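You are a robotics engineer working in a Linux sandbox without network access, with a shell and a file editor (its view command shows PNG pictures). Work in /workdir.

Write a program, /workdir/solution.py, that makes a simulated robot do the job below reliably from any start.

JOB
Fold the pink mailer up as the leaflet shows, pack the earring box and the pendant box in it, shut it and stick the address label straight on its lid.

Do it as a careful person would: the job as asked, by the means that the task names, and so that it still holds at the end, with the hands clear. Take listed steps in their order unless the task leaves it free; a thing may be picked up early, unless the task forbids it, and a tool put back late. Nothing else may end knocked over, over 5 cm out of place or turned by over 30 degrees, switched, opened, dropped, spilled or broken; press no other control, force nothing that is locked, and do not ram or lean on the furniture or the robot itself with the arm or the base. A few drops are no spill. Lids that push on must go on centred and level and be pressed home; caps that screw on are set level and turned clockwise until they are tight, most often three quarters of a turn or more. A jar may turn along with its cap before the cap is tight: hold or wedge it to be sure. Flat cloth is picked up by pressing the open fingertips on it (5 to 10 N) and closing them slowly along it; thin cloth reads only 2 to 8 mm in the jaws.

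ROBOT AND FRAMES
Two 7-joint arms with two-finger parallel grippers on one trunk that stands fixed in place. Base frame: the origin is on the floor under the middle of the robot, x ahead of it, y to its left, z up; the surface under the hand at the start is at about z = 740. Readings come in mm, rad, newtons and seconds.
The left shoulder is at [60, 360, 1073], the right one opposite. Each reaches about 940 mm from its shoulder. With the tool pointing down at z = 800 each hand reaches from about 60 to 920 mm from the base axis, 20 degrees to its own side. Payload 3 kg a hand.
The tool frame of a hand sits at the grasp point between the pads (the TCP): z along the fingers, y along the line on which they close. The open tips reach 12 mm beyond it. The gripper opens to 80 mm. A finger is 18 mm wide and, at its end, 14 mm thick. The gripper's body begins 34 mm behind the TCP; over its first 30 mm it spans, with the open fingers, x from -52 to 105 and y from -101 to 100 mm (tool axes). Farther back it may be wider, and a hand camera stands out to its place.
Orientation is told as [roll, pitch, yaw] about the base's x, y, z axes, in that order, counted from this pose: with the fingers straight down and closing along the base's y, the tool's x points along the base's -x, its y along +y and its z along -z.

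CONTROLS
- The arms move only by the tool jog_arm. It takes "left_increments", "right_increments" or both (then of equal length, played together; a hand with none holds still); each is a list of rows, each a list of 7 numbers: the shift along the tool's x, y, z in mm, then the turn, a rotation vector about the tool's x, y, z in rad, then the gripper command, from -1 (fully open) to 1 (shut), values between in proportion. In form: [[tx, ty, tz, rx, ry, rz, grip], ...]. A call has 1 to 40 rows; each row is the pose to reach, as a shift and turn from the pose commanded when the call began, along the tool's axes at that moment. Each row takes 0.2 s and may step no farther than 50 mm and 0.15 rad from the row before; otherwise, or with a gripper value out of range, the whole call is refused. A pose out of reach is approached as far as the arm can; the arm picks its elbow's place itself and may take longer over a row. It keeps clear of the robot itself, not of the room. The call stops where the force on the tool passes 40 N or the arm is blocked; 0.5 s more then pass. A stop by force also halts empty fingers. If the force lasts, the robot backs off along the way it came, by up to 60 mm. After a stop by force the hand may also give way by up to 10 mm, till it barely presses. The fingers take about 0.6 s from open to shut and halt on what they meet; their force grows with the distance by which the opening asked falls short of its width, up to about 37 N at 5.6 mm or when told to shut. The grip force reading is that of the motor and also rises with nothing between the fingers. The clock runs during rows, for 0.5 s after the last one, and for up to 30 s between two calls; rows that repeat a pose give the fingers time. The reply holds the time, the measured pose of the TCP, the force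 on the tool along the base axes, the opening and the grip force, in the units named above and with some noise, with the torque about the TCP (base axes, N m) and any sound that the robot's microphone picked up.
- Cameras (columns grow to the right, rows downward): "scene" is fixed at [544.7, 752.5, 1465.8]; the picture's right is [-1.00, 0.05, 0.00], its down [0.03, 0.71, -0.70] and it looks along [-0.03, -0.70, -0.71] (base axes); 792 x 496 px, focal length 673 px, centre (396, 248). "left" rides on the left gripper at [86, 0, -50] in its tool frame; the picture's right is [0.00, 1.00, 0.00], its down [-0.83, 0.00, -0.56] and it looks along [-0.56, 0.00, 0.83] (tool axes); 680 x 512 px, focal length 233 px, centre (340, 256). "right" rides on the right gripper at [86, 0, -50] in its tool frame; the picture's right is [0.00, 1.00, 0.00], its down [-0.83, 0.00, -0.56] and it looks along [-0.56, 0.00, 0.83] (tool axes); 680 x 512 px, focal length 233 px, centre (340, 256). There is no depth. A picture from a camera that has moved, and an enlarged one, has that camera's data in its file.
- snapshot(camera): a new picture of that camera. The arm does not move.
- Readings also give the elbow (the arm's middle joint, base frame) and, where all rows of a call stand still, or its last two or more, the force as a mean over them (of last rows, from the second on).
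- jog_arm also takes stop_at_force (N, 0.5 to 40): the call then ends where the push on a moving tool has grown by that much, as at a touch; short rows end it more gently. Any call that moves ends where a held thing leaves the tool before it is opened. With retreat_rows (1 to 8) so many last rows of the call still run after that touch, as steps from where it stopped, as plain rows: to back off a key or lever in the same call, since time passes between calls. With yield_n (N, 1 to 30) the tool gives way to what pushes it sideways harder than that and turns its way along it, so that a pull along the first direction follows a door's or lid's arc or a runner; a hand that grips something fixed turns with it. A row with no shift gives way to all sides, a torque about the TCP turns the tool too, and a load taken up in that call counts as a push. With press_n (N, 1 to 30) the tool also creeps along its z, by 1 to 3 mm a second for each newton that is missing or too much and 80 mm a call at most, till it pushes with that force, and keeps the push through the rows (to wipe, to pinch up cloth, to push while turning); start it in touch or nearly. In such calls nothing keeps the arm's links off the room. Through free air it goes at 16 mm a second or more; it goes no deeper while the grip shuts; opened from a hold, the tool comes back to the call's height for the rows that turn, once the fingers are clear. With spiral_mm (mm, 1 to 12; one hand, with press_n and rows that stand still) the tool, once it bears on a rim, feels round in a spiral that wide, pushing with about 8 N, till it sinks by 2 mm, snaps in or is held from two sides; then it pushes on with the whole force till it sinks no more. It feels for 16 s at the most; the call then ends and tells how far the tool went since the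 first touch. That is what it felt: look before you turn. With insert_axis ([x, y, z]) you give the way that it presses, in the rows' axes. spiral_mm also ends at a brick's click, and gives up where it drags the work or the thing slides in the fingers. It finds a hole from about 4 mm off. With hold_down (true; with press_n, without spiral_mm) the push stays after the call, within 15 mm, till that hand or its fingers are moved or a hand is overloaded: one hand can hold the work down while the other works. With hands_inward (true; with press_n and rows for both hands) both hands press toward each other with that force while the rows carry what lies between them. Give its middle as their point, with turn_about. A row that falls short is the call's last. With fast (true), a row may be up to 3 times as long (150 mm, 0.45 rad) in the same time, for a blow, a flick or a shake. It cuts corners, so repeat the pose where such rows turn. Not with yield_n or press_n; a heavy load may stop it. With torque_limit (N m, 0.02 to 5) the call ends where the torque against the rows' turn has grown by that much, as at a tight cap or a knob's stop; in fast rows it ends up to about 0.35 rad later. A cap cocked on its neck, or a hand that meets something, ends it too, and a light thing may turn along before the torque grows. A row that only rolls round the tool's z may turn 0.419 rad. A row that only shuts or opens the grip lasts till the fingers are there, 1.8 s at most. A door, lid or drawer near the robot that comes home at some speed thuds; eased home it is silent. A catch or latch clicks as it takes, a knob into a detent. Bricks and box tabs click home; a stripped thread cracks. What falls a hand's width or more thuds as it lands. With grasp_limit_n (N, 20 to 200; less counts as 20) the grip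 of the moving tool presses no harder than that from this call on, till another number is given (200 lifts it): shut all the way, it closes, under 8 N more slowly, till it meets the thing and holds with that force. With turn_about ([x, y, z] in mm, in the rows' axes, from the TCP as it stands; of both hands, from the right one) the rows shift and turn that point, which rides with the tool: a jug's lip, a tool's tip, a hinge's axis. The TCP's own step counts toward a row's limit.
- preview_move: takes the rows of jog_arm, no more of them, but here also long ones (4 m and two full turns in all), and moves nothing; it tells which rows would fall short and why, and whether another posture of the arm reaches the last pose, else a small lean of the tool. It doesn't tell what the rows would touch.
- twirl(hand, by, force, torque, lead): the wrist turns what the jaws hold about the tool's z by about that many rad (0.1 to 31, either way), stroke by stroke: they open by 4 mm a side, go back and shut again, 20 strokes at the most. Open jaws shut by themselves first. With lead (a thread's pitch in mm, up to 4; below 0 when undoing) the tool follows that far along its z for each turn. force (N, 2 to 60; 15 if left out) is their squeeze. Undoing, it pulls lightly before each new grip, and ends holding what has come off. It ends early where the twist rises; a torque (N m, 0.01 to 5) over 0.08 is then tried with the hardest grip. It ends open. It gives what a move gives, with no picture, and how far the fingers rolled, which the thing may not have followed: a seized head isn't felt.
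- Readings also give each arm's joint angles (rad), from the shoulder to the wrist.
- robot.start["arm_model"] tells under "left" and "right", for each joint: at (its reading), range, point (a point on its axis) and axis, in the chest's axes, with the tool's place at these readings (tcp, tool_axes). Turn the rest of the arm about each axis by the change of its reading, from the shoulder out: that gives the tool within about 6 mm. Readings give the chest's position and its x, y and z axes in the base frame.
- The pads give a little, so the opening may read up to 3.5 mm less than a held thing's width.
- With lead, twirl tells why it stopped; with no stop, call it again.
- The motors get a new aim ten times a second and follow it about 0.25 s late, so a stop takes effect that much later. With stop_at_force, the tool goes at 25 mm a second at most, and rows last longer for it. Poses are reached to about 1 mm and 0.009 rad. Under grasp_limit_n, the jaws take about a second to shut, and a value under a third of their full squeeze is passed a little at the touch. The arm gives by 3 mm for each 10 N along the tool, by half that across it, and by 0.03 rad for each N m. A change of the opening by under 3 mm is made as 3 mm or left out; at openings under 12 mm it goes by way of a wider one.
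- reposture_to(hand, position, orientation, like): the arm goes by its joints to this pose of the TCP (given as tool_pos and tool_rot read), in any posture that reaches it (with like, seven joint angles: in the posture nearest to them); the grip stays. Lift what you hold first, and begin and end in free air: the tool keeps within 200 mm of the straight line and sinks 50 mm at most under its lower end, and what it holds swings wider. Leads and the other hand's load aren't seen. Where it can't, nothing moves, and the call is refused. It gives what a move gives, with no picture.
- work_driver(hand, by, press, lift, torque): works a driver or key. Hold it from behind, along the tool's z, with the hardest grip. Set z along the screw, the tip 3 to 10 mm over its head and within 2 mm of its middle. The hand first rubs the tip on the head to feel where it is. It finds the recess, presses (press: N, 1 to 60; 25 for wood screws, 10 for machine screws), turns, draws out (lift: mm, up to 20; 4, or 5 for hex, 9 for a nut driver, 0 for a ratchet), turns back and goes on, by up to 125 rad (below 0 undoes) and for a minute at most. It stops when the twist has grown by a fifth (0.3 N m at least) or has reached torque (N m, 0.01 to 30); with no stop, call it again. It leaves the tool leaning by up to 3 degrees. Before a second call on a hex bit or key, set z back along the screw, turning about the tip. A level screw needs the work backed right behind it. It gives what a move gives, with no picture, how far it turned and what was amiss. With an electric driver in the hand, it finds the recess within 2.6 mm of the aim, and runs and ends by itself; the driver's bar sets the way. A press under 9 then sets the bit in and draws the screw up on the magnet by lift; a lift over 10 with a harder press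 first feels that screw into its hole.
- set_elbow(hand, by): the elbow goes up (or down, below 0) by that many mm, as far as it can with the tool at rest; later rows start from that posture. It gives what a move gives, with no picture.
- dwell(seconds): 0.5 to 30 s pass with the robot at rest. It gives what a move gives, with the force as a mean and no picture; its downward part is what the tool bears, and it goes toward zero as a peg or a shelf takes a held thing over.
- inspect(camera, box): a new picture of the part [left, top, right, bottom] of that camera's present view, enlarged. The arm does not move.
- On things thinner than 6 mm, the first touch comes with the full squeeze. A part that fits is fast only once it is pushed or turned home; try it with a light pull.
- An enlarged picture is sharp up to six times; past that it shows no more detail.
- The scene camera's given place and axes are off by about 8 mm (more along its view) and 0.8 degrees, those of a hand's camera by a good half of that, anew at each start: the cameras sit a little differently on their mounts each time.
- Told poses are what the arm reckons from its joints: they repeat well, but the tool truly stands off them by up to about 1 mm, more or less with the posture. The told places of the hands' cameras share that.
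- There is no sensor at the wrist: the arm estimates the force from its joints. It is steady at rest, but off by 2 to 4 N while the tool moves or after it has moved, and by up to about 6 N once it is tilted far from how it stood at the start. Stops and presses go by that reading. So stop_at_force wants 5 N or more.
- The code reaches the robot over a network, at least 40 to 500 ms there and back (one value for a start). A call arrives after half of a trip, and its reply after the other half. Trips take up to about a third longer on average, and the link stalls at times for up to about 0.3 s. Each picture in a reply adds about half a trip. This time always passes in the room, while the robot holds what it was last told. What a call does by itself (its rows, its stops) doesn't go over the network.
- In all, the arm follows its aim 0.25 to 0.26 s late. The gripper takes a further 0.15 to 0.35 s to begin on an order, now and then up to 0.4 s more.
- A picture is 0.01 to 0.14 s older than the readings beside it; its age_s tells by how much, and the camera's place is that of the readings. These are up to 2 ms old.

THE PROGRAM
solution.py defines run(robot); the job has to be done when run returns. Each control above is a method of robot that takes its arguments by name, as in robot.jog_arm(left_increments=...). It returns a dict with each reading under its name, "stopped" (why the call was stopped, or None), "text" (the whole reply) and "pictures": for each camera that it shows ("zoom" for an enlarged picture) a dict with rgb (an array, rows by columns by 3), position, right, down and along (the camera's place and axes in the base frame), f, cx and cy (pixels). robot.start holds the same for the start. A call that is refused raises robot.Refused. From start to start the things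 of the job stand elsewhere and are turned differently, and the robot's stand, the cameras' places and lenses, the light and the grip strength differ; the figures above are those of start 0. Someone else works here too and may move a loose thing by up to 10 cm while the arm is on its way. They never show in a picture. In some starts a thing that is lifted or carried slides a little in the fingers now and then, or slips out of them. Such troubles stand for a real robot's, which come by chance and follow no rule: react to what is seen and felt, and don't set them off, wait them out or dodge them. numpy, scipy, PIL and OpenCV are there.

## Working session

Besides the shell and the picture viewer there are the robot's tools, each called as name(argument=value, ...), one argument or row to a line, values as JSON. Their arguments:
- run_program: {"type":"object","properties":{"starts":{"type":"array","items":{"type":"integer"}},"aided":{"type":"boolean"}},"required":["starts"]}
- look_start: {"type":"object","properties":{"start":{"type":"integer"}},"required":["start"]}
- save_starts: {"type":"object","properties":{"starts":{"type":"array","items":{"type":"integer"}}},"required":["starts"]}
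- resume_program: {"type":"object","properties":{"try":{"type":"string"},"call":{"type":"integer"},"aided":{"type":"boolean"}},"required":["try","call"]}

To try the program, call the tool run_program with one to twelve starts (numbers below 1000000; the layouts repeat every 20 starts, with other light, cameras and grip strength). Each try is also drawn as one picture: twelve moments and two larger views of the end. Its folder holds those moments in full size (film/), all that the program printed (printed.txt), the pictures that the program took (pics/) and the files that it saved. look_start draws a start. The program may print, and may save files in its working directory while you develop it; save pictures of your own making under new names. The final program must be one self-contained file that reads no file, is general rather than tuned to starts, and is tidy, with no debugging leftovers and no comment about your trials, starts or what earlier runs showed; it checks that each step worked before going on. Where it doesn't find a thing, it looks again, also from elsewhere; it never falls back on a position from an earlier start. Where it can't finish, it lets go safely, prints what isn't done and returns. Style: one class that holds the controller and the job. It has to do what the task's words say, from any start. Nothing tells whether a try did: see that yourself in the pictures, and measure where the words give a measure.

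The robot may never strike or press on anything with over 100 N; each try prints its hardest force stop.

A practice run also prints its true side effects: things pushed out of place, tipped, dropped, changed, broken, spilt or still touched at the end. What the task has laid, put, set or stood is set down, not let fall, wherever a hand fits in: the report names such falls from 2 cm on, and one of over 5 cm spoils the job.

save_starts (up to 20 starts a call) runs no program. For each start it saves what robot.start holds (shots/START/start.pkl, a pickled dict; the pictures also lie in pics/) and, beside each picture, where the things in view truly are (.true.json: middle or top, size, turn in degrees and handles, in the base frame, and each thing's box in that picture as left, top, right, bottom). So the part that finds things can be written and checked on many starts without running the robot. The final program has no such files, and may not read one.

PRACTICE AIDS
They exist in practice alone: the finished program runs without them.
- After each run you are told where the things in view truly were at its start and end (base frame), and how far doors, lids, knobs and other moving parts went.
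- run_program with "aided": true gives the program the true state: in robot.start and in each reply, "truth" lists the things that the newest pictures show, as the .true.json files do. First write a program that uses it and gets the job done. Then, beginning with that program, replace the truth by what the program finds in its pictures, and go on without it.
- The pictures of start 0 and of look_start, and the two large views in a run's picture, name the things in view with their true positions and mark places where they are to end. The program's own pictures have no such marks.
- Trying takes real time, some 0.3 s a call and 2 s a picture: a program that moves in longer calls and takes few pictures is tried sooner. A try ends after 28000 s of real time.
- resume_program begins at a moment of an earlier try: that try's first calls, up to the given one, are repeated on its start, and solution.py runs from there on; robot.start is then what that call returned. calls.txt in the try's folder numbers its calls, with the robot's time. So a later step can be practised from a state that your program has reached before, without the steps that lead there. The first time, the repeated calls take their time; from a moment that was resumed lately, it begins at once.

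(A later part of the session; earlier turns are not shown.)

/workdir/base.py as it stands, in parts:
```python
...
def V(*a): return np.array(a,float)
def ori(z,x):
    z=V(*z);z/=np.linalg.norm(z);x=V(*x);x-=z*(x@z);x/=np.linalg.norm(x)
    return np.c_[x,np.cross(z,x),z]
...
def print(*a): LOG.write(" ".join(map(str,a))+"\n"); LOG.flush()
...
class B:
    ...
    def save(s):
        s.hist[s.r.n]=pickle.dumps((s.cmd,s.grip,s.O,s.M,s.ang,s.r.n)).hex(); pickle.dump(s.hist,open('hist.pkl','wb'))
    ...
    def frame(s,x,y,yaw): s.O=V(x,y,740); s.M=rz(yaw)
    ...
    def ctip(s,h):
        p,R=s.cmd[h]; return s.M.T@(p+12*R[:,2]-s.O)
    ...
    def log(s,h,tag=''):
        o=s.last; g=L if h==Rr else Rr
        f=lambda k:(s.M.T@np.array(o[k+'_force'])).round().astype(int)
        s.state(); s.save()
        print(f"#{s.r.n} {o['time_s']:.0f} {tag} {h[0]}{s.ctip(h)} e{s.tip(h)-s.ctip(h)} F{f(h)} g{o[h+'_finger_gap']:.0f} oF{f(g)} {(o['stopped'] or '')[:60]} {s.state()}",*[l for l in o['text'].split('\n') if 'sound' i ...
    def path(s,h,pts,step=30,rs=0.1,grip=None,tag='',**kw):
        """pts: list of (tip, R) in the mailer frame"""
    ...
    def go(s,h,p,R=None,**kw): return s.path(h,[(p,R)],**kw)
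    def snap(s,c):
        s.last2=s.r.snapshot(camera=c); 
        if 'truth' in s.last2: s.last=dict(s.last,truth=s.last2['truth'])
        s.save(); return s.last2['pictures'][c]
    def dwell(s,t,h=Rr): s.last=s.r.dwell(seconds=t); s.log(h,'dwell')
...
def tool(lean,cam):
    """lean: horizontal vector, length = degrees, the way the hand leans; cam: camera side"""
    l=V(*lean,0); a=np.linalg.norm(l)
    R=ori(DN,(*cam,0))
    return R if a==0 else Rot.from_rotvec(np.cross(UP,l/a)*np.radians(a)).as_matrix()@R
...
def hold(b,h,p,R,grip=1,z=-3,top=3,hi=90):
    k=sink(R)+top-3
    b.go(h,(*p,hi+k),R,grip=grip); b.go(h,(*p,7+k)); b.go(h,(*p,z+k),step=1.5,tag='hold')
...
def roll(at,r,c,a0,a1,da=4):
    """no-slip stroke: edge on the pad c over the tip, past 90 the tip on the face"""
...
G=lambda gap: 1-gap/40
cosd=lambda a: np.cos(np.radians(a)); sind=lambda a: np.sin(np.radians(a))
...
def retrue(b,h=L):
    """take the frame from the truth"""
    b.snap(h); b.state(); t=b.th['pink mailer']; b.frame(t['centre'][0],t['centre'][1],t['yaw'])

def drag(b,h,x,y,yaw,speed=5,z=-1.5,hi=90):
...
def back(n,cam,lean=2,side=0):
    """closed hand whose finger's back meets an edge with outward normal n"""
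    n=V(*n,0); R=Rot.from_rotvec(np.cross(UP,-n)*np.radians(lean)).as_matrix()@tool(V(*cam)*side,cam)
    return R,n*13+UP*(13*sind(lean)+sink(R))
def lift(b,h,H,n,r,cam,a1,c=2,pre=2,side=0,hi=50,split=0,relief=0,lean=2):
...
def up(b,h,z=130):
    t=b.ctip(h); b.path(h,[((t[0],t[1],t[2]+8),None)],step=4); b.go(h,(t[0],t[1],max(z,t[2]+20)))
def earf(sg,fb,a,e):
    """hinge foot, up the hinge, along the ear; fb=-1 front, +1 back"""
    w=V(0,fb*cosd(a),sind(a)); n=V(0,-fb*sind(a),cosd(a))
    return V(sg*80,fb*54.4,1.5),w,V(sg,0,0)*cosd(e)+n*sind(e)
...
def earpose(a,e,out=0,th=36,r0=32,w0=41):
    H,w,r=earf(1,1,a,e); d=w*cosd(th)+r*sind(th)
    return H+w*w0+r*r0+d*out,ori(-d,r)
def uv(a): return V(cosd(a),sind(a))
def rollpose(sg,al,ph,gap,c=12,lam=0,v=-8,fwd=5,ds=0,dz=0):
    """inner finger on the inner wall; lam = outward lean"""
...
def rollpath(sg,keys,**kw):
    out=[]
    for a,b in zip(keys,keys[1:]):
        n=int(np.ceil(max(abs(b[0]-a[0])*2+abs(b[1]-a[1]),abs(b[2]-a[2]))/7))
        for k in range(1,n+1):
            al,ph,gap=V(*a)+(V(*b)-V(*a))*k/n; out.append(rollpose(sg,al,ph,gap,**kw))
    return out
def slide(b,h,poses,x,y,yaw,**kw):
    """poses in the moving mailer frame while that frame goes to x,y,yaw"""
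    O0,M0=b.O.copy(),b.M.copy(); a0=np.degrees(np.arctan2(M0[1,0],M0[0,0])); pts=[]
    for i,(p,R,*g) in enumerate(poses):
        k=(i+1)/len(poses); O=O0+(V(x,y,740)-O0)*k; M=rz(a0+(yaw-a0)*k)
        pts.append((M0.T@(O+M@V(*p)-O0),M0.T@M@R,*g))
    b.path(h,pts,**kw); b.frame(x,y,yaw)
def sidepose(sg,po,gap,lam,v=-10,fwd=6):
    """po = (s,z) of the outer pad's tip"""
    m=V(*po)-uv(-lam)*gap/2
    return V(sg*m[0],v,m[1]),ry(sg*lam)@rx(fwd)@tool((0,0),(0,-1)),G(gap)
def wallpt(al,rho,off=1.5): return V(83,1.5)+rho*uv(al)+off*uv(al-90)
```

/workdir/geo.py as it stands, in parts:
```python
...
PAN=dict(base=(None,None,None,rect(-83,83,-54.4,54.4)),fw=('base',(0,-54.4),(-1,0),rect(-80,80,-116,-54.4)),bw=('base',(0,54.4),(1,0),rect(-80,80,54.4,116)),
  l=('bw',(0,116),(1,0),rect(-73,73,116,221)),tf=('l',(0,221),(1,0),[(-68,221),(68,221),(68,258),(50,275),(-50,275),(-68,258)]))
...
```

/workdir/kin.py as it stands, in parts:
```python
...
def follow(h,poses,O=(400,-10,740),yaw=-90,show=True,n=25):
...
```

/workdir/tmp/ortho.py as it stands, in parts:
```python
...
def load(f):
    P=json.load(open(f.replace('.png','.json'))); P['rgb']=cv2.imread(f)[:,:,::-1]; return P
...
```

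```bash
cd /workdir && for r in 029 030; do echo == $r; awk '/^def run/{p=1} p' runs/${r}_start17/solution.py; done; cut -c1-170 runs/029_start17/log.txt | sed -e 's/  */ /g' | head -14; cut -c1-170 runs/032_start17/log.txt | sed -e 's/  */ /g'; cut -c1-170 runs/033_start17/log.txt | sed -e 's/  */ /g' | head -31
```

```text
== 029
def run(robot):
    b=B(robot); b.frame(478,-8,-92.5)
    b.go(L,(-250,-60,230),tool((0,0),(0,-1)))
    drag(b,Rr,400,-10,-90,speed=12); retrue(b,Rr); b.log(Rr)
    drag(b,Rr,400,-10,-90,speed=2,hi=12); retrue(b,Rr); b.log(Rr)
    hold(b,Rr,(45,56),tool((20,0),(1,0)),grip=G(50),z=-4.5,hi=30)
    pt=lift(b,L,(-25,-54.4),(0,-1),61.6,(-1,0),140,c=10,side=15,split=8)
    b.dwell(8,L); b.path(L,[pt(a) for a in range(135,69,-5)]); b.snap(L); b.dwell(3,L); b.snap('scene'); b.dwell(10,L)
== 030
def run(robot):
    b=B(robot)
    hold(b,Rr,(85,26),tool((0,8),(0,-1)),grip=-1,z=-4.5,hi=30)
    pt=lift(b,L,(-45,-54.4),(0,-1),61,(-1,0),140,c=10,side=15,split=8,lean=-10,pre=1)
    b.dwell(8,L); b.path(L,[pt(a) for a in range(135,69,-5)]); b.snap(L); b.dwell(3,L); b.snap('scene'); b.dwell(10,L)
#1 2 l[-250. -60. 230.] e[-0.3 0.1 -0.3] F[-2 -2 2] g80 oF[ 0 -1 0] M=[478.0, -8.0, 741.0],-93.0,0
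#2 5 r[ 0. 20. 90.] e[ 0.5 0.1 -0.2] F[0 0 0] g80 oF[ 0 -2 0] M=[478.0, -8.0, 741.0],-93.0,0
#3 6 r[-0. 20. 7.] e[-0.7 -0.2 0.2] F[2 0 1] g80 oF[-1 -3 2] M=[478.0, -8.0, 741.0],-93.0,0
#4 8 hold r[-0. 20. -1.5] e[-0.2 0.1 4.6] F[ 4 -2 10] g80 oF[-1 -2 2] M=[478.0, -8.0, 741.0],-93.0,0
#5 10 drag r[ 4.5 -57.9 -1.5] e[-0.2 2.2 4.6] F[2 3 8] g80 oF[ 0 -2 2] M=[424.0, -8.0, 741.0],-93.0,0
#6 11 r[ 0. 20. 12.] e[0.3 0.2 0.1] F[0 0 0] g80 oF[ 0 -2 2] M=[424.0, -8.0, 742.0],-93.0,0
#7 11 r[ 2.2 -3.9 12. ] e[0.3 0.2 0.1] F[1 0 0] g80 oF[ 0 -2 2] M=[424.0, -8.0, 742.0],-93.0,0
#8 12 r[ 0. 20. 12.] e[-0.3 -0.6 -0.2] F[ 0 0 -1] g80 oF[ 0 -1 1] M=[424.0, -8.0, 742.0],-93.0,0
#9 13 r[ 0. 20. 7.] e[-0.1 0. -0.2] F[0 0 1] g80 oF[ 0 -1 1] M=[424.0, -8.0, 742.0],-93.0,0
#10 15 hold r[ 0. 20. -1.5] e[-0.4 0.3 4.6] F[ 3 -4 11] g80 oF[ 0 -1 1] M=[424.0, -8.0, 741.0],-93.0,0
#11 18 drag r[ 2.2 -3.9 -1.5] e[-1. 2.5 4.8] F[-1 4 7] g80 oF[ 0 -1 1] M=[405.0, -8.0, 741.0],-91.0,0
#12 19 r[ 0. 20. 12.] e[0.4 0. 0.4] F[ 0 0 -2] g80 oF[ 0 -1 1] M=[404.0, -8.0, 742.0],-91.0,0
#13 19 r[ 1.7 16. 12. ] e[0.4 0. 0.4] F[ 0 0 -2] g80 oF[ 0 -1 1] M=[404.0, -8.0, 742.0],-91.0,0
#14 23 r[45. 56. 32.9] e[-0.2 0.2 0.8] F[ 1 0 -1] g50 oF[ 0 -2 0] M=[404.0, -8.0, 742.0],-91.0,0
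#54 98 l[-110. -63.7 96. ] e[ 0.2 -0. -0.2] F[ 1 -1 1] g30 oF[ 5 -5 19] M=[406.0, -8.0, 742.0],-92.0,0 fw=84 lfe=-1 rfe=-1
#55 100 l[-110. -57.6 34.3] e[ 0.5 -0.1 -0.1] F[ 0 -2 0] g30 oF[ 5 -6 20] M=[406.0, -8.0, 742.0],-92.0,0 fw=84 lfe=-1 rfe=-1
#56 101 pinch l[-110. -57.6 34.3] e[ 0.2 -0. -0.1] F[1 0 0] g3 oF[ 5 -5 19] M=[406.0, -8.0, 742.0],-92.0,0 fw=84 rfe=-1
#57 107 turn l[-62.8 -31.6 35.7] e[-0.5 0.1 -0. ] F[-2 -2 0] g3 oF[ 5 -4 18] M=[406.0, -7.0, 742.0],-92.0,0 fw=87 lfe=126 rfe=-1
#59 114 dwell l[-62.8 -31.6 35.7] e[-0.3 0.2 0.1] F[-3 -2 1] g3 oF[ 4 -3 18] M=[406.0, -7.0, 742.0],-92.0,0 fw=87 lfe=126 rfe=-1
#60 116 l[-80. -26.2 36. ] e[-0.2 -0.1 -0. ] F[-3 -2 0] g3 oF[ 4 -3 18] M=[406.0, -8.0, 742.0],-92.0,0 fw=87 lfe=90 rfe=-1
#61 118 l[-80. -26.2 36. ] e[-0.2 -0.4 0.2] F[ 0 -2 0] g30 oF[ 4 -3 18] M=[406.0, -8.0, 742.0],-92.0,0 fw=85 lfe=73 rfe=-1
#62 119 l[-80. -29.4 97.9] e[ 0.4 -0. -0.1] F[ 0 -2 -1] g30 oF[ 5 -1 16] M=[406.0, -8.0, 742.0],-92.0,0 fw=85 lfe=73 rfe=-1
#63 119 free l[-80. -29.4 97.9] e[ 0.4 -0. -0.1] F[ 0 -2 -1] g30 oF[ 5 -1 16] M=[406.0, -8.0, 742.0],-92.0,0 fw=85 lfe=73 rfe=-1
#64 120 r[115. 26. 4.1] e[ 0.2 -0.3 0.4] F[ 0 0 -1] g80 oF[ 0 -2 -1] M=[406.0, -7.0, 742.0],-92.0,0 fw=85 lfe=73 rfe=-1
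#65 121 r[115. 26. 130.] e[0.5 0.3 0.6] F[0 0 0] g80 oF[ 1 -3 -1] M=[406.0, -7.0, 742.0],-92.0,0 fw=85 lfe=73 rfe=-1
#66 123 r[150. -54. 130.] e[ 0.4 -0.1 0.4] F[ 0 1 -1] g80 oF[ 0 -1 1] M=[406.0, -7.0, 742.0],-92.0,0 fw=85 lfe=73 rfe=-1
#69 130 l[-115. 26. 100.6] e[-0.2 0.1 0. ] F[ 1 -1 1] g80 oF[0 0 0] M=[406.0, -7.0, 742.0],-92.0,0 fw=85 lfe=73 rfe=-1
#70 131 l[-115. 26. 7.6] e[ 0.2 0.2 -0.4] F[ 2 -2 1] g80 oF[0 0 0] M=[406.0, -7.0, 742.0],-92.0,0 fw=85 lfe=73 rfe=-1
#71 133 hold l[-115. 26. -3.9] e[0.2 0.5 7.2] F[-4 -8 23] g80 oF[0 0 0] M=[406.0, -7.0, 742.0],-92.0,0 fw=85 lfe=73 rfe=-1
#72 137 r[110. -63.3 96.1] e[ 0.3 -0.2 0.7] F[1 1 1] g30 oF[-4 -8 25] M=[406.0, -8.0, 742.0],-92.0,0 fw=85 lfe=73 rfe=-1
#73 139 r[110. -57.5 34.4] e[ 0. -0.2 -0. ] F[0 0 2] g30 oF[-4 -8 26] M=[406.0, -8.0, 742.0],-92.0,0 fw=85 lfe=73 rfe=-1
#74 140 pinch r[110. -57.5 34.4] e[-0.1 0. 0.4] F[0 2 1] g3 oF[-4 -8 25] M=[406.0, -8.0, 742.0],-92.0,0 fw=84 lfe=73
#75 146 turn r[ 62.8 -31.6 35.7] e[ 0.6 -0.3 0.5] F[3 0 0] g3 oF[-5 -7 26] M=[406.0, -7.0, 742.0],-92.0,0 fw=87 lfe=73 rfe=125
#77 153 dwell r[ 62.8 -31.6 35.7] e[ 0.7 -0.3 0.5] F[3 0 0] g3 oF[-4 -6 24] M=[406.0, -8.0, 742.0],-92.0,0 fw=87 lfe=73 rfe=125
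#78 155 r[ 80. -26.2 36. ] e[ 0.3 -0.6 0.6] F[3 0 1] g3 oF[-4 -6 25] M=[406.0, -7.0, 742.0],-92.0,0 fw=87 lfe=73 rfe=90
#79 156 r[ 80. -26.2 36. ] e[-0.4 -0.2 0.6] F[0 0 1] g30 oF[-4 -6 25] M=[406.0, -8.0, 742.0],-92.0,0 fw=85 lfe=73 rfe=73
#80 158 r[ 80. -29.4 97.9] e[ 0.4 -0.3 0.3] F[-1 0 -1] g30 oF[-4 -6 24] M=[406.0, -8.0, 742.0],-92.0,0 fw=85 lfe=73 rfe=73
#81 158 free r[ 80. -29.4 97.9] e[ 0.4 -0.3 0.3] F[-1 0 -1] g30 oF[-4 -6 24] M=[406.0, -8.0, 742.0],-92.0,0 fw=85 lfe=73 rfe=73
#83 159 r[150. 85. 100.] e[ 0.5 -0.4 0.1] F[-1 0 0] g30 oF[-4 -6 24] M=[406.0, -8.0, 742.0],-92.0,0 fw=85 lfe=73
#84 166 r[150. 83. 70.5] e[ 0.5 -0.6 0.3] F[ 0 -1 -1] g0 oF[-4 -6 24] M=[406.0, -8.0, 742.0],-92.0,0 lfe=73
#85 168 r[150. 83. 5.5] e[ 0.1 -0.1 0.6] F[0 0 0] g0 oF[-4 -6 25] M=[406.0, -8.0, 742.0],-92.0,0 lfe=73
#86 169 r[150. 83. -0.] e[ 0.2 -0. 0.9] F[0 1 0] g0 oF[-4 -6 24] M=[406.0, -8.0, 742.0],-92.0,0 lfe=73
#87 170 catch r[142. 83. -0.] e[0.4 0.1 0.8] F[3 1 1] g0 oF[-4 -6 24] M=[406.0, -8.0, 742.0],-92.0,0 lfe=73
#88 171 catch r[140.4 83. -0. ] e[1.9 0.1 0.9] F[4 2 0] g0 oF[-4 -6 24] M=[406.0, -8.0, 742.0],-92.0,0 lfe=73
edge at 49.306115981434345
#89 175 lift r[129. 83. 34.2] e[ 0.6 -0. 0.9] F[3 2 1] g0 oF[-4 -6 24] M=[406.0, -8.0, 742.0],-92.0,0 lfe=73 rbe=43 rfe=73
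#91 178 lift r[87.6 83. 50. ] e[ 0.7 -0.6 0.5] F[ 0 0 -1] g0 oF[-3 -6 24] M=[406.0, -8.0, 742.0],-92.0,0 lfe=73 rbe=97 rfe=73
#93 181 lift r[63.1 83. 39.9] e[-0. -0.5 0.3] F[0 1 1] g0 oF[-3 -6 24] M=[407.0, -8.0, 742.0],-92.0,0 lfe=73 rbe=130 rfe=73
#95 188 dwell r[63.1 83. 39.9] e[ 0.1 -0.5 0.4] F[0 0 0] g0 oF[-4 -6 24] M=[407.0, -8.0, 742.0],-92.0,0 lfe=73 rbe=129 rfe=73
#96 190 r[115.5 83. 44.7] e[-0.1 -0. 0.5] F[-1 0 0] g0 oF[-4 -6 25] M=[407.0, -8.0, 742.0],-92.0,0 lfe=73 rbe=75 rfe=73
#97 191 r[115.5 83. 52.7] e[-0. -0.8 0.4] F[0 1 0] g0 oF[-4 -6 24] M=[407.0, -8.0, 742.0],-92.0,0 lfe=73 rbe=75 rfe=73
#98 192 r[115.5 83. 130. ] e[ 0.1 -0.7 0.2] F[-1 0 0] g0 oF[-4 -6 25] M=[407.0, -8.0, 742.0],-92.0,0 fw=85 lfe=73 rbe=75 rfe=73
#100 194 l[-116. 26. 4.1] e[-0. 0.7 -0.2] F[-1 -2 3] g80 oF[-1 0 0] M=[406.0, -7.0, 742.0],-92.0,0 fw=85 lfe=73 rbe=75 rfe=73
#101 195 l[-116. 26. 130.] e[-0.1 0.2 -0.8] F[ 0 -2 0] g80 oF[-1 0 0] M=[406.0, -7.0, 742.0],-92.0,0 lfe=73 rbe=75 rfe=73
#102 196 l[-150. 60. 130.] e[ 0.4 0. -0.5] F[ 1 -2 1] g80 oF[-1 0 0] M=[406.0, -7.0, 742.0],-92.0,0 lfe=73 rbe=75 rfe=73
#104 198 r[115. 26. 100.6] e[ 0.6 -0.6 0.3] F[0 1 0] g80 oF[ 2 -2 1] M=[406.0, -7.0, 742.0],-92.0,0 fw=85 lfe=73 rbe=75 rfe=73
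#105 199 r[115. 26. 7.6] e[-0.3 0.4 -0.2] F[-1 1 0] g80 oF[-1 -2 -1] M=[406.0, -7.0, 742.0],-92.0,0 fw=85 rbe=75 rfe=73
#106 201 hold r[115. 26. -3.9] e[0.1 0.2 7.1] F[ 3 -6 21] g80 oF[-1 -3 -1] M=[406.0, -7.0, 742.0],-92.0,0 fw=85 rbe=75 rfe=73
#107 203 l[-150. 83. 70.5] e[ 0.2 -0.3 -0.4] F[-1 -3 2] g0 oF[ 3 -6 20] M=[406.0, -7.0, 742.0],-92.0,0 rbe=75 rfe=73
#108 204 l[-150. 83. 5.5] e[ 0.2 -0.6 -0.3] F[-1 -2 1] g0 oF[ 3 -6 20] M=[406.0, -7.0, 742.0],-92.0,0 rbe=75 rfe=73
#109 205 l[-150. 83. -0.] e[0.6 0.1 0.8] F[-2 -2 4] g0 oF[ 3 -6 20] M=[406.0, -7.0, 742.0],-92.0,0 rbe=75 rfe=73
#110 207 catch l[-142. 83. -0.] e[-0.9 0.4 0.7] F[-4 0 3] g0 oF[ 3 -6 20] M=[407.0, -7.0, 742.0],-92.0,0 rbe=75 rfe=73
#111 207 catch l[-140.9 83. -0. ] e[-1.9 0.4 0.8] F[-7 0 4] g0 oF[ 3 -6 20] M=[407.0, -7.0, 742.0],-92.0,0 rbe=75 rfe=73
edge at 49.85249994040208
#112 211 lift l[-129.2 83. 34.7] e[-1.2 0.4 -0.2] F[-4 -2 4] g0 oF[ 3 -5 20] M=[407.0, -7.0, 742.0],-92.0,0 lbe=42 lfe=73 rbe=75 rfe=73
#114 215 lift l[-87. 83. 50.5] e[0.6 0.4 0.8] F[-1 1 6] g0 oF[ 3 -5 20] M=[407.0, -7.0, 742.0],-92.0,0 lbe=99 lfe=73 rbe=75 rfe=73
#116 218 lift l[-53.8 83. 31.2] e[ 0.8 -0.1 0.6] F[ 0 -2 2] g0 oF[ 3 -6 21] M=[407.0, -7.0, 742.0],-92.0,0 lbe=144 lfe=73 rbe=75 rfe=73
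#118 225 dwell l[-53.8 83. 31.2] e[0.8 0. 0.4] F[ 0 -1 2] g0 oF[ 3 -5 20] M=[407.0, -7.0, 742.0],-92.0,0 lbe=145 lfe=73 rbe=75 rfe=73
#119 228 l[-108.4 83. 48.3] e[ 0.3 -0.2 -0. ] F[1 0 2] g0 oF[ 3 -5 20] M=[407.0, -7.0, 742.0],-92.0,0 lbe=85 lfe=73 rbe=75 rfe=73
```

```bash
cd /workdir && cat >> base.py <<'E'
HN={-1:L,1:Rr}
def st_front(b,a1=156):
    hold(b,Rr,(85,26),tool((0,8),(0,-1)),grip=-1,z=-4.5,hi=30)
    pt=lift(b,L,(-45,-54.4),(0,-1),61,(-1,0),a1,c=10,side=15,lean=-10,pre=1)
    b.snap(L); b.dwell(7,L); b.path(L,[pt(a) for a in range(a1-5,69,-6)]); b.snap(L); up(b,L); up(b,Rr)
def st_fear(b,sg,e1=150):
    h,o=HN[sg],HN[-sg]; b.go(h,(sg*160,-54,130)); b.go(o,(-sg*60,165,130),tool((0,4),(0,-1))); retrue(b,h)
    hold(b,o,(-sg*60,168),tool((0,4),(0,-1)),grip=-1,z=-3,hi=100)
    a=b.ang['fw']
    def pose(e,w0=39,a=a):
        H,w,r=earf(sg,-1,a,e); return H+w*w0+r*40,ori(-w,r)
    b.path(h,[pose(0,95)],grip=G(30)); b.path(h,[pose(0)],step=12); b.path(h,[pose(0)]*2,grip=1,tag='pinch')
    b.path(h,[pose(e,a=87) for e in np.linspace(0,e1,int(e1/5.5)+1)],tag='turn'); b.snap(h); b.dwell(6,h)
    b.path(h,[pose(e,a=87) for e in np.linspace(e1,90,11)]); b.path(h,[pose(90,a=87)]*2,grip=G(30)); b.path(h,[pose(90,95,a=87)]); b.snap(h); b.log(h,'free')
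    b.go(h,(sg*170,0,130),tool((0,0),(0,-1))); up(b,o)
def st_hold(b,sg):
    b.go(HN[-sg],(-sg*115,26,130)); retrue(b,HN[sg]); hold(b,HN[-sg],(-sg*115,26),tool((0,4),(0,-1)),grip=-1,z=-4.5,hi=100)
def st_bear(b,sg,a1=150):
    h=HN[sg]
    pt=lift(b,h,(sg*80,83),(sg,0),50,(0,-1),a1,hi=80,relief=1); b.snap(h); b.dwell(6,h)
    b.path(h,[pt(a) for a in range(a1-5,69,-6)]); up(b,h,100); b.snap(h); b.log(h)
def st_curl(b,sg):
    h=HN[sg]
    pt=lift(b,h,(sg*147.3,0),(sg,0),63,(0,-1),66,hi=80,relief=3); b.dwell(4,h)
    b.go(h,b.ctip(h)+V(sg*45,0,10),step=8); up(b,h,90); b.snap(h); b.log(h)
def st_hook(b,sg,end=9):
    h=HN[sg]; kw=dict(v=-12,fwd=6)
    p,R,g=rollpose(sg,0,28,70,ds=8,**kw)
    b.go(h,p+V(0,0,70),R,grip=g); b.go(h,p); b.go(h,rollpose(sg,0,28,70,**kw)[0],step=2,tag='touch')
    K=[(0,28,70),(20,35,70),(45,45,70),(70,55,70),(90,65,70),(90,90,70),(90,110,60),(90,130,45),(90,150,30)][:end]
    b.path(h,rollpath(sg,K[:5],**kw)); b.snap(h); b.log(h)
    for i in range(4,len(K)-1):
        b.path(h,rollpath(sg,K[i:i+2],**kw),tag=str(K[i+1])); b.snap(h); b.log(h)
    return K,kw
def st_unhook(b,sg,K,kw):
    h=HN[sg]; b.dwell(6,h); b.path(h,rollpath(sg,K[:2:-1],**kw)); up(b,h,170); b.snap(h); b.log(h)
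def st_raise(b):
    up(b,Rr); b.go(L,(-260,-40,180)); retrue(b,Rr)
    e=b.ang['rbe']; ep=lambda a,e,out=0: earpose(a,e,out,th=32,r0=36,w0=42)
    b.path(Rr,[((160,120,130),None),ep(0,e,60)],grip=G(30)); b.path(Rr,[ep(0,e)],step=12); b.path(Rr,[ep(0,e)]*2,grip=1,tag='pinch')
    P=lambda A:[ep(a,np.interp(a,[0,30,72,90],[e,e,48,48])) for a in A]
    slide(b,Rr,P(np.linspace(2,45,22)),500,30,-82,tag='raise')
    b.path(Rr,P(np.linspace(47,90,17)),tag='raise'); b.snap(L); b.log(Rr)
def st_push(b,sg=-1,lam=24):
    h=HN[sg]; ph1=lambda al: wallpt(al,62)-8*uv(90-lam) if al<90-lam else wallpt(al,54)
    S=lambda po,gap,l: sidepose(sg,po,gap,l)
    p,R,g=S(ph1(50)+V(10,0),80,lam)
    b.go(h,p+V(sg*20,0,70),R,grip=g); b.go(h,p+V(sg*3,0,10)); b.go(h,p,step=4)
    b.path(h,[S(ph1(a),80,lam) for a in np.linspace(48,90,15)],tag='ph1'); b.snap(h); b.log(h)
    K=[(54,80,lam),(54,52,lam),(46,48,lam-5),(36,44,10),(30,34,4),(27,22,0)]
    for k0,k1 in zip(K,K[1:]):
        b.path(h,[S(wallpt(90,r),gap,l) for r,gap,l in np.linspace(k0,k1,6)[1:]],tag=str(k1)); b.snap(h); b.log(h)
E
cat > /tmp/x.py <<'E'
def run(robot):
    b=B(robot); b.frame(478,-8,-92.5)
    b.go(L,(-250,-60,230),tool((0,0),(0,-1)))
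    drag(b,Rr,395,-10,-90,speed=3); retrue(b,Rr); b.log(Rr)
    st_front(b)
    st_fear(b,1); st_hold(b,1); st_bear(b,1,140); up(b,L)
    st_fear(b,-1); st_hold(b,-1); st_bear(b,-1); st_curl(b,-1); K,kw=st_hook(b,-1); st_unhook(b,-1,K,kw)
    st_raise(b); retrue(b,L); st_push(b)
    b.go(L,(-79,-8,28),tool((0,0),(0,-1)),grip=G(14),step=2); b.snap(L); b.log(L)
    for z in (22,17):
        b.go(L,(-79,-8,z),step=1,tag='down'); 
    b.path(L,[(b.ctip(L),None)]*3,grip=1,tag='squeeze'); b.snap(L); b.snap(Rr); b.log(L)
    b.path(L,[(b.ctip(L),None)]*3,grip=G(30),tag='open'); up(b,L,150); b.snap(L); b.snap('scene'); b.log(L)
E
./mk
```

```text
(no output)
```

run_program(
  starts=[17],
  aided=true,
)

```text
start 17: the program ran to its end; ended at 39 s after 20 calls; force stops 0; side effects: order box is still touched; order box front is still touched; order box right side is still touched; picture: runs/039_start17/film.png
truly, at the start (base frame, mm): pink mailer middle [478.0, -8.0, 741.0], turned -93.0 degrees; earring box middle [499.0, 317.0, 760.0], turned -87.0 degrees; pink mailer inside top [482.0, -8.0, 743.0], turned -93.0 degrees; pendant box middle [609.0, 323.0, 760.0], turned -87.0 degrees; address label middle [530.0, -325.0, 815.0], turned -87.0 degrees; order board middle [559.0, 320.0, 745.0], turned -87.0 degrees; label feeder middle [573.0, -323.0, 777.0], turned -87.0 degrees; pink mailer right lid wing middle [642.0, -110.0, 741.0], turned to 0.0 degrees (shut 90.0, open 0.0); pink mailer right back ear middle [557.0, -115.0, 741.0], turned to 0.0 degrees (shut 90.0, open 0.0); pink mailer left inner wall middle [486.0, 173.0, 741.0], turned to 0.0 degrees (shut 90.0, open 0.0); pink mailer right inner wall middle [470.0, -189.0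, 741.0], turned to 0.0 degrees (shut 90.0, open 0.0); pink mailer right wall top middle [472.0, -156.0, 741.0], turned to 0.0 degrees (shut 90.0, open 0.0); pink mailer right outer wall middle [473.0, -122.0, 741.0], turned to -0.0 degrees (shut 90.0, open 0.0); pink mailer lid middle [645.0, -15.0, 741.0], turned to -0.0 degrees (shut 90.0, open 0.0); pink mailer left wall top middle [485.0, 140.0, 741.0], turned to 0.0 degrees (shut 90.0, open 0.0); pink mailer back wall middle [563.0, -12.0, 741.0], turned to -0.0 degrees (shut 90.0, open 0.0)
truly, at the end (base frame, mm): pink mailer middle [414.0, -6.0, 742.0], turned -92.0 degrees; earring box middle [499.0, 317.0, 760.0], turned -87.0 degrees; pink mailer inside top [418.0, -6.0, 743.0], turned -92.0 degrees; pendant box middle [609.0, 323.0, 760.0], turned -87.0 degrees; address label middle [530.0, -325.0, 815.0], turned -87.0 degrees; pink mailer right outer wall middle [410.0, -120.0, 741.0], turned to -0.0 degrees (shut 90.0, open 0.0); pink mailer front wall middle [373.0, -5.0, 768.0], turned to 116.7 degrees (shut 90.0, open 0.0); pink mailer right back ear middle [493.0, -113.0, 742.0], turned to 0.0 degrees (shut 90.0, open 0.0); pink mailer left front ear middle [377.0, 99.0, 768.0], turned to 0.0 degrees (shut 90.0, open 0.0); pink mailer right wall top middle [408.0, -154.0, 741.0], turned to 0.2 degrees (shut 90.0, open 0.0); pink mailer right front ear middle [369.0, -108.0, 768.0], turned to 0.0 degrees (shut 90.0, open 0.0); pink mailer left outer wall middle [418.0, 108.0, 742.0], turned to 0.0 degrees (shut 90.0, open 0.0); pink mailer right inner wall middle [407.0, -187.0, 742.0], turned to -0.0 degrees (shut 90.0, open 0.0); pink mailer back wall middle [498.0, -10.0, 742.0], turned to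 0.0 degrees (shut 90.0, open 0.0); pink mailer left wall top middle [420.0, 141.0, 742.0], turned to 0.0 degrees (shut 90.0, open 0.0); pink mailer right lid wing middle [578.0, -107.0, 742.0], turned to 0.0 degrees (shut 90.0, open 0.0)
truly, parts that move: pink mailer right lid wing turns from 90 (shut) to 0 (open) degrees: 0 at the start, 0 to 0 on the way, 0 at the end; pink mailer right back ear turns from 90 (shut) to 0 (open) degrees: 0 at the start, 0 to 0 on the way, 0 at the end; pink mailer left inner wall turns from 90 (shut) to 0 (open) degrees: 0 at the start, 0 to 0 on the way, 0 at the end; pink mailer right inner wall turns from 90 (shut) to 0 (open) degrees: 0 at the start, 0 to 0 on the way, -0 at the end; pink mailer right wall top turns from 90 (shut) to 0 (open) degrees: 0 at the start, 0 to 0.2 on the way, 0.2 at the end; pink mailer right outer wall turns from 90 (shut) to 0 (open) degrees: -0 at the start, -0 to -0 on the way, -0 at the end; pink mailer lid turns from 90 (shut) to 0 (open) degrees: -0 at the start, -0 to -0 on the way, -0 at the end; pink mailer left wall top turns from 90 (shut) to 0 (open) degrees: 0 at the start, 0 to 0 on the way, 0 at the end
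```

```bash
cd /workdir; ./lg 170 | grep -E 'dwell|free|catch|edge|drag|ph1|\(|down|squeeze|open|raise|stop|reach|pinch|turn'; ./lg 170 | tail -22
```

```text
#5 14 drag r[ 4.7 -62.9 -1.5] e[-0.4 2.5 4.5] F[0 3 8] g80 oF[-1 -1 1] M=411,-7,741,-91,0
#14 28 catch l[ -45. -125.7 -8.6] e[-0.3 -0.4 -0.1] F[-2 -4 0] g0 oF[ 3 -5 19] M=410,-7,742,-91,0
#15 29 catch l[ -45. -124.7 -8.6] e[-0.3 -1.2 -0. ] F[-3 -5 1] g0 oF[ 3 -5 19] M=410,-7,742,-91,0
edge at 60.15644229505472
#17 39 lift l[-44.6 -41.2 46.3] e[0. 0. 0.] F[ 2 -4 4] g0 oF[ 1 1 16] M=414,-6,742,-92,0 fw=117 left hand out of reach, approached as far as the arm can: row 1 (row 1: th
left hand out of reach, approached as far as the arm can: row 1 (row 1: the arm would meet the other arm; short by 16.0 mm and 0.0 rad)
#12 25 l[ -45. -132.7 4.9] e[0.6 0.1 0.1] F[ 1 -1 1] g0 oF[ 3 -6 19] M=410,-7,742,-91,0
#13 27 l[ -45. -132.7 -8.6] e[ 0.2 -0.2 -0.5] F[ 0 -3 2] g0 oF[ 3 -5 19] M=410,-7,742,-91,0
#14 28 catch l[ -45. -125.7 -8.6] e[-0.3 -0.4 -0.1] F[-2 -4 0] g0 oF[ 3 -5 19] M=410,-7,742,-91,0
#15 29 catch l[ -45. -124.7 -8.6] e[-0.3 -1.2 -0. ] F[-3 -5 1] g0 oF[ 3 -5 19] M=410,-7,742,-91,0
edge at 60.15644229505472
#17 39 lift l[-44.6 -41.2 46.3] e[0. 0. 0.] F[ 2 -4 4] g0 oF[ 1 1 16] M=414,-6,742,-92,0 fw=117 left hand out of reach, approached as far as the arm can: row 1 (row 1: th
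time_s: 39.0
left_tool_pos: [367.6, 41.4, 797.7]
left_tool_rot: [0.185, -0.256, -1.635]
left_force: [-3.7, -2.4, 3.9]
left_moment: [0.05, -0.16, 0.1]
left_finger_gap: 0.0
left_finger_force: 31.8
left_joint angles: [2.32, 1.1, -1.25, 2.564, 1.925, 0.913, -1.986]
left_elbow: [-82.1, 92.0, 1192.9]
left hand out of reach, approached as far as the arm can: row 1 (row 1: the arm would meet the other arm; short by 16.0 mm and 0.0 rad)
right_tool_pos: [438.7, -91.9, 755.9]
right_tool_rot: [0.002, 0.129, -0.03]
right_force: [1.1, -1.5, 15.6]
right_moment: [-0.21, -0.17, -0.35]
right_finger_gap: 80.0
ri
```

View /workdir/runs/039_start17/film.png

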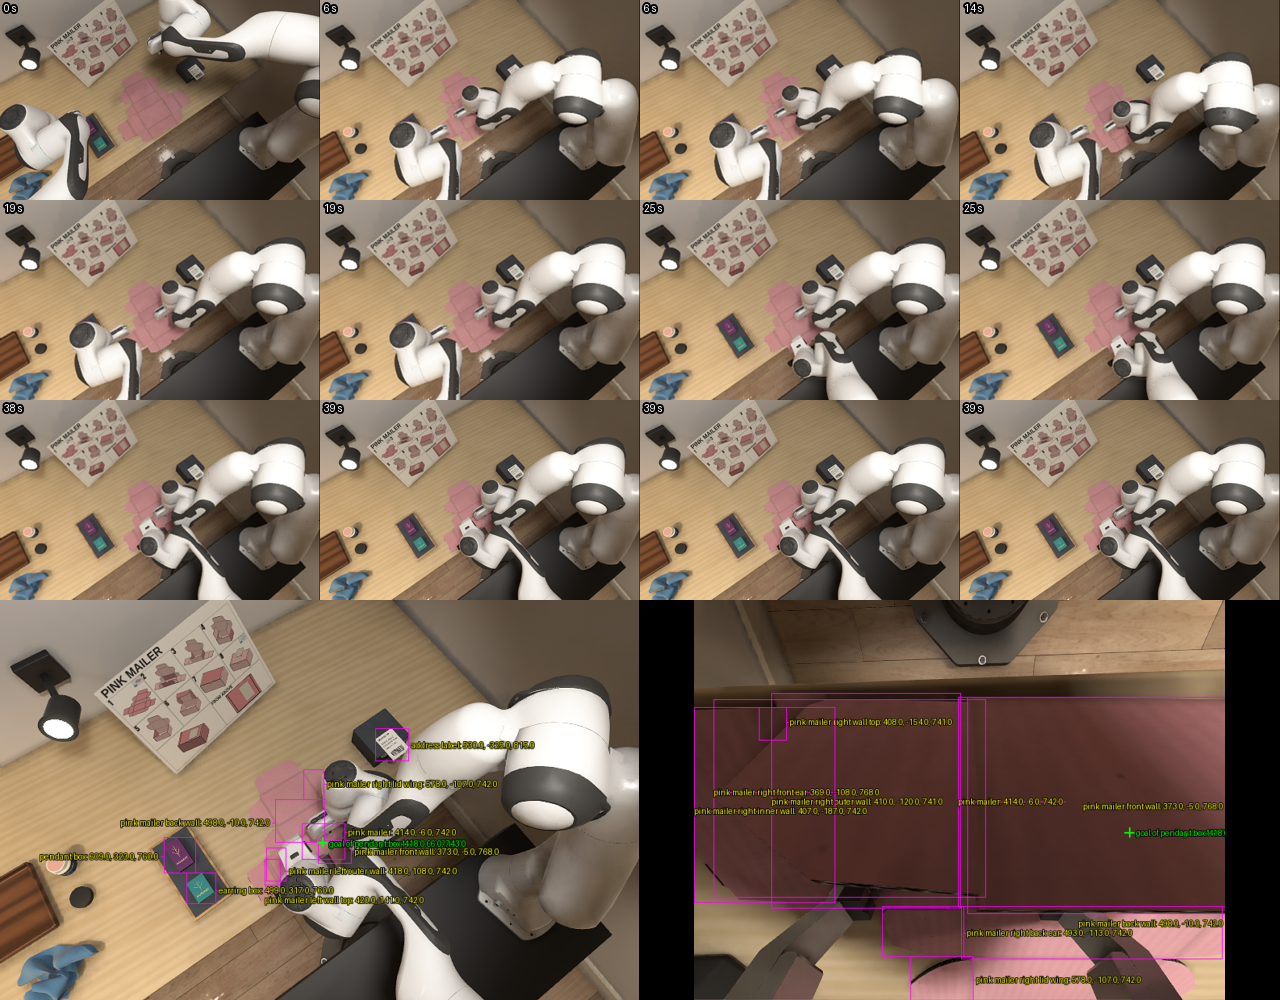

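```bash
cd /workdir && cat > /tmp/k.py <<'E'
from geo import *
def P(side,lean,u=-45,cam=(-1,0)):
    R,off=back((0,-1),cam,side=side,lean=lean); out=[((u,-132,50),R),((u,-126,-9),R)]
    for a in range(30,160,30): out.append((V(u,-54.4-55*cosd(a)-12,52*sind(a)),R))
    return out
for X in (400,410):
  for side,lean in ((15,-10),(15,-5),(15,0),(15,2),(8,-10),(8,0),(0,-10),(25,0)):
    print(X,side,lean,np.array(follow(L,P(side,lean),O=(X,-10,740),show=False)))
follow(L,P(15,-10)); follow(L,P(15,0))
E
./k
```

```text
400 15 -10 [0.49 0.54 0.49 0.48 0.49 0.54 0.6 ]
400 15 -5 [0.47 0.56 0.5  0.46 0.46 0.51 0.58]
400 15 0 [0.36 0.56 0.46 0.41 0.42 0.48 0.56]
400 15 2 [0.34 0.55 0.43 0.39 0.42 0.48 0.56]
400 8 -10 [0.36 0.53 0.46 0.42 0.43 0.5  0.57]
400 8 0 [0.24 0.33 0.32 0.34 0.39 0.46 0.53]
400 0 -10 [0.34 0.48 0.42 0.41 0.45 0.51 0.58]
400 25 0 [0.41 0.51 0.47 0.45 0.47 0.52 0.59]
410 15 -10 [0.5  0.55 0.51 0.49 0.5  0.55 0.61]
410 15 -5 [0.47 0.58 0.51 0.46 0.47 0.52 0.6 ]
410 15 0 [0.36 0.57 0.46 0.41 0.44 0.5  0.58]
410 15 2 [0.35 0.56 0.44 0.41 0.44 0.5  0.57]
410 8 -10 [0.37 0.56 0.48 0.43 0.44 0.5  0.59]
410 8 0 [0.25 0.34 0.33 0.35 0.4  0.47 0.54]
410 0 -10 [0.35 0.49 0.43 0.43 0.46 0.53 0.6 ]
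410 25 0 [0.42 0.53 0.48 0.46 0.48 0.54 0.6 ]
0 [ 1.52  0.3  -0.29  2.55  2.25  0.01 -2.59] err 0.000 margin 0.49 j4 yaw -91
1 [ 1.76  0.55 -0.52  2.5   2.33  0.22 -2.56] err 0.000 margin 0.54 j5 yaw -91
2 [ 1.75  0.43 -0.54  2.54  2.15  0.15 -2.45] err 0.000 margin 0.49 j4 yaw -91
3 [ 1.68  0.37 -0.52  2.56  1.98  0.12 -2.34] err 0.000 margin 0.48 j4 yaw -91
4 [ 1.62  0.36 -0.52  2.55  1.83  0.13 -2.25] err 0.000 margin 0.49 j4 yaw -91
5 [ 1.59  0.42 -0.56  2.5   1.77  0.19 -2.23] err 0.000 margin 0.54 j4 yaw -91
6 [ 1.57  0.51 -0.58  2.44  1.81  0.25 -2.28] err 0.000 margin 0.60 j4 yaw -91
0 [ 0.75  0.25  0.41  2.68  1.49  0.01 -1.92] err 0.000 margin 0.36 j4 yaw -90
1 [ 0.96  0.47  0.16  2.47  2.04  0.06 -2.52] err 0.000 margin 0.56 j4 yaw -90
2 [ 0.83  0.35  0.29  2.58  1.66  0.02 -2.15] err 0.000 margin 0.46 j4 yaw -90
3 [ 0.86  0.27  0.2   2.63  1.36  0.08 -1.87] err 0.000 margin 0.41 j4 yaw -90
4 [ 0.92  0.26  0.07  2.61  1.21  0.13 -1.78] err 0.000 margin 0.42 j4 yaw -90
5 [ 0.95  0.31 -0.02  2.55  1.19  0.17 -1.81] err 0.000 margin 0.48 j4 yaw -90
6 [ 0.96  0.4  -0.07  2.48  1.26  0.2  -1.9 ] err 0.000 margin 0.56 j4 yaw -90
```

```bash
cd /workdir && cat > /tmp/k.py <<'E'
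import json,glob,numpy as np
from PIL import Image,ImageDraw
im=Image.new('RGB',(5*300,4*330),'white'); d=ImageDraw.Draw(im)
def poly(t):
    a=np.radians(t['yaw']); R=np.array([[np.cos(a),-np.sin(a)],[np.sin(a),np.cos(a)]]); s=np.array(t['size'][:2])/2
    return np.array(t['centre'][:2])+np.array([[1,1],[1,-1],[-1,-1],[-1,1]])*s@R.T
from geo import PAN
ALL={}
for n in range(20):
    T={}
    for f in glob.glob(f'shots/{n}/pics/*.true.json'):
        j=json.load(open(f)); j=j['things'] if isinstance(j,dict) else j
        for t in j: T[t['name']]=t
    ALL[n]=T
    ox,oy=n%5*300+150,n//5*330+320; px=lambda P:[(ox-y/3,oy-(x-200)/3) for x,y in P]
    for k,c in(('order board','brown'),('label feeder','black'),('address label','gray'),('earring box','teal'),('pendant box','purple')):
        if k in T: d.polygon(px(poly(T[k])),outline=c)
    m=T['pink mailer']; a=np.radians(m['yaw']); R=np.array([[np.cos(a),-np.sin(a)],[np.sin(a),np.cos(a)]])
    for k,v in PAN.items():
        d.polygon(px(np.array(v[3])@R.T+m['centre'][:2]),outline='pink')
    d.line(px([(350,450),(350,-450)]),fill='blue'); d.text((ox-140,oy-300),str(n),fill='red')
    B,F=poly(T['order board']),poly(T['label feeder'])
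    def ext(P,x0,x1,f):
        e=np.concatenate([np.linspace(a,b,60) for a,b in zip(P,np.roll(P,1,0))]); e=e[(e[:,0]>x0)&(e[:,0]<x1)]
        return int(f(e[:,1])) if len(e) else None
    print(n,m['centre'][:2],m['yaw'],'board x395-505:',ext(B,395,505,min),'x440-460',ext(B,435,465,min),'feeder x395-505:',ext(F,395,505,max),'x505-580',ext(F,505,580,max))
im.save('tmp/lay.png'); import pickle; pickle.dump(ALL,open('tmp/all.pkl','wb'))
E
./k
```

```text
0 [499.0, -15.0] -111.0 board x395-505: 261 x440-460 269 feeder x395-505: -255 x505-580 -233
1 [489.0, -33.0] -53.0 board x395-505: 226 x440-460 227 feeder x395-505: -311 x505-580 -257
2 [476.0, -40.0] -73.0 board x395-505: 269 x440-460 275 feeder x395-505: None x505-580 -247
3 [493.0, -17.0] -85.0 board x395-505: 243 x440-460 245 feeder x395-505: -254 x505-580 -214
4 [515.0, -1.0] -78.0 board x395-505: 238 x440-460 248 feeder x395-505: None x505-580 -247
5 [474.0, -27.0] -89.0 board x395-505: 235 x440-460 242 feeder x395-505: None x505-580 -242
6 [486.0, 5.0] -65.0 board x395-505: 228 x440-460 228 feeder x395-505: -254 x505-580 -240
7 [491.0, -16.0] -67.0 board x395-505: 235 x440-460 235 feeder x395-505: -260 x505-580 -239
8 [494.0, 24.0] -63.0 board x395-505: 288 x440-460 304 feeder x395-505: None x505-580 -246
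9 [504.0, 39.0] -77.0 board x395-505: 271 x440-460 272 feeder x395-505: -260 x505-580 -236
10 [487.0, -14.0] -85.0 board x395-505: 235 x440-460 235 feeder x395-505: -306 x505-580 -231
11 [511.0, 27.0] -109.0 board x395-505: 239 x440-460 246 feeder x395-505: None x505-580 -271
12 [473.0, -28.0] -69.0 board x395-505: 300 x440-460 318 feeder x395-505: None x505-580 -235
13 [505.0, 15.0] -96.0 board x395-505: 291 x440-460 298 feeder x395-505: -261 x505-580 -228
14 [511.0, -32.0] -104.0 board x395-505: 287 x440-460 296 feeder x395-505: None x505-580 -244Traceback (most recent call last):
  File "/tmp/k.py", line 22, in <module>
    B,F=poly(T['order board']),poly(T['label feeder'])
             ~^^^^^^^^^^^^^^^
KeyError: 'order board'
```

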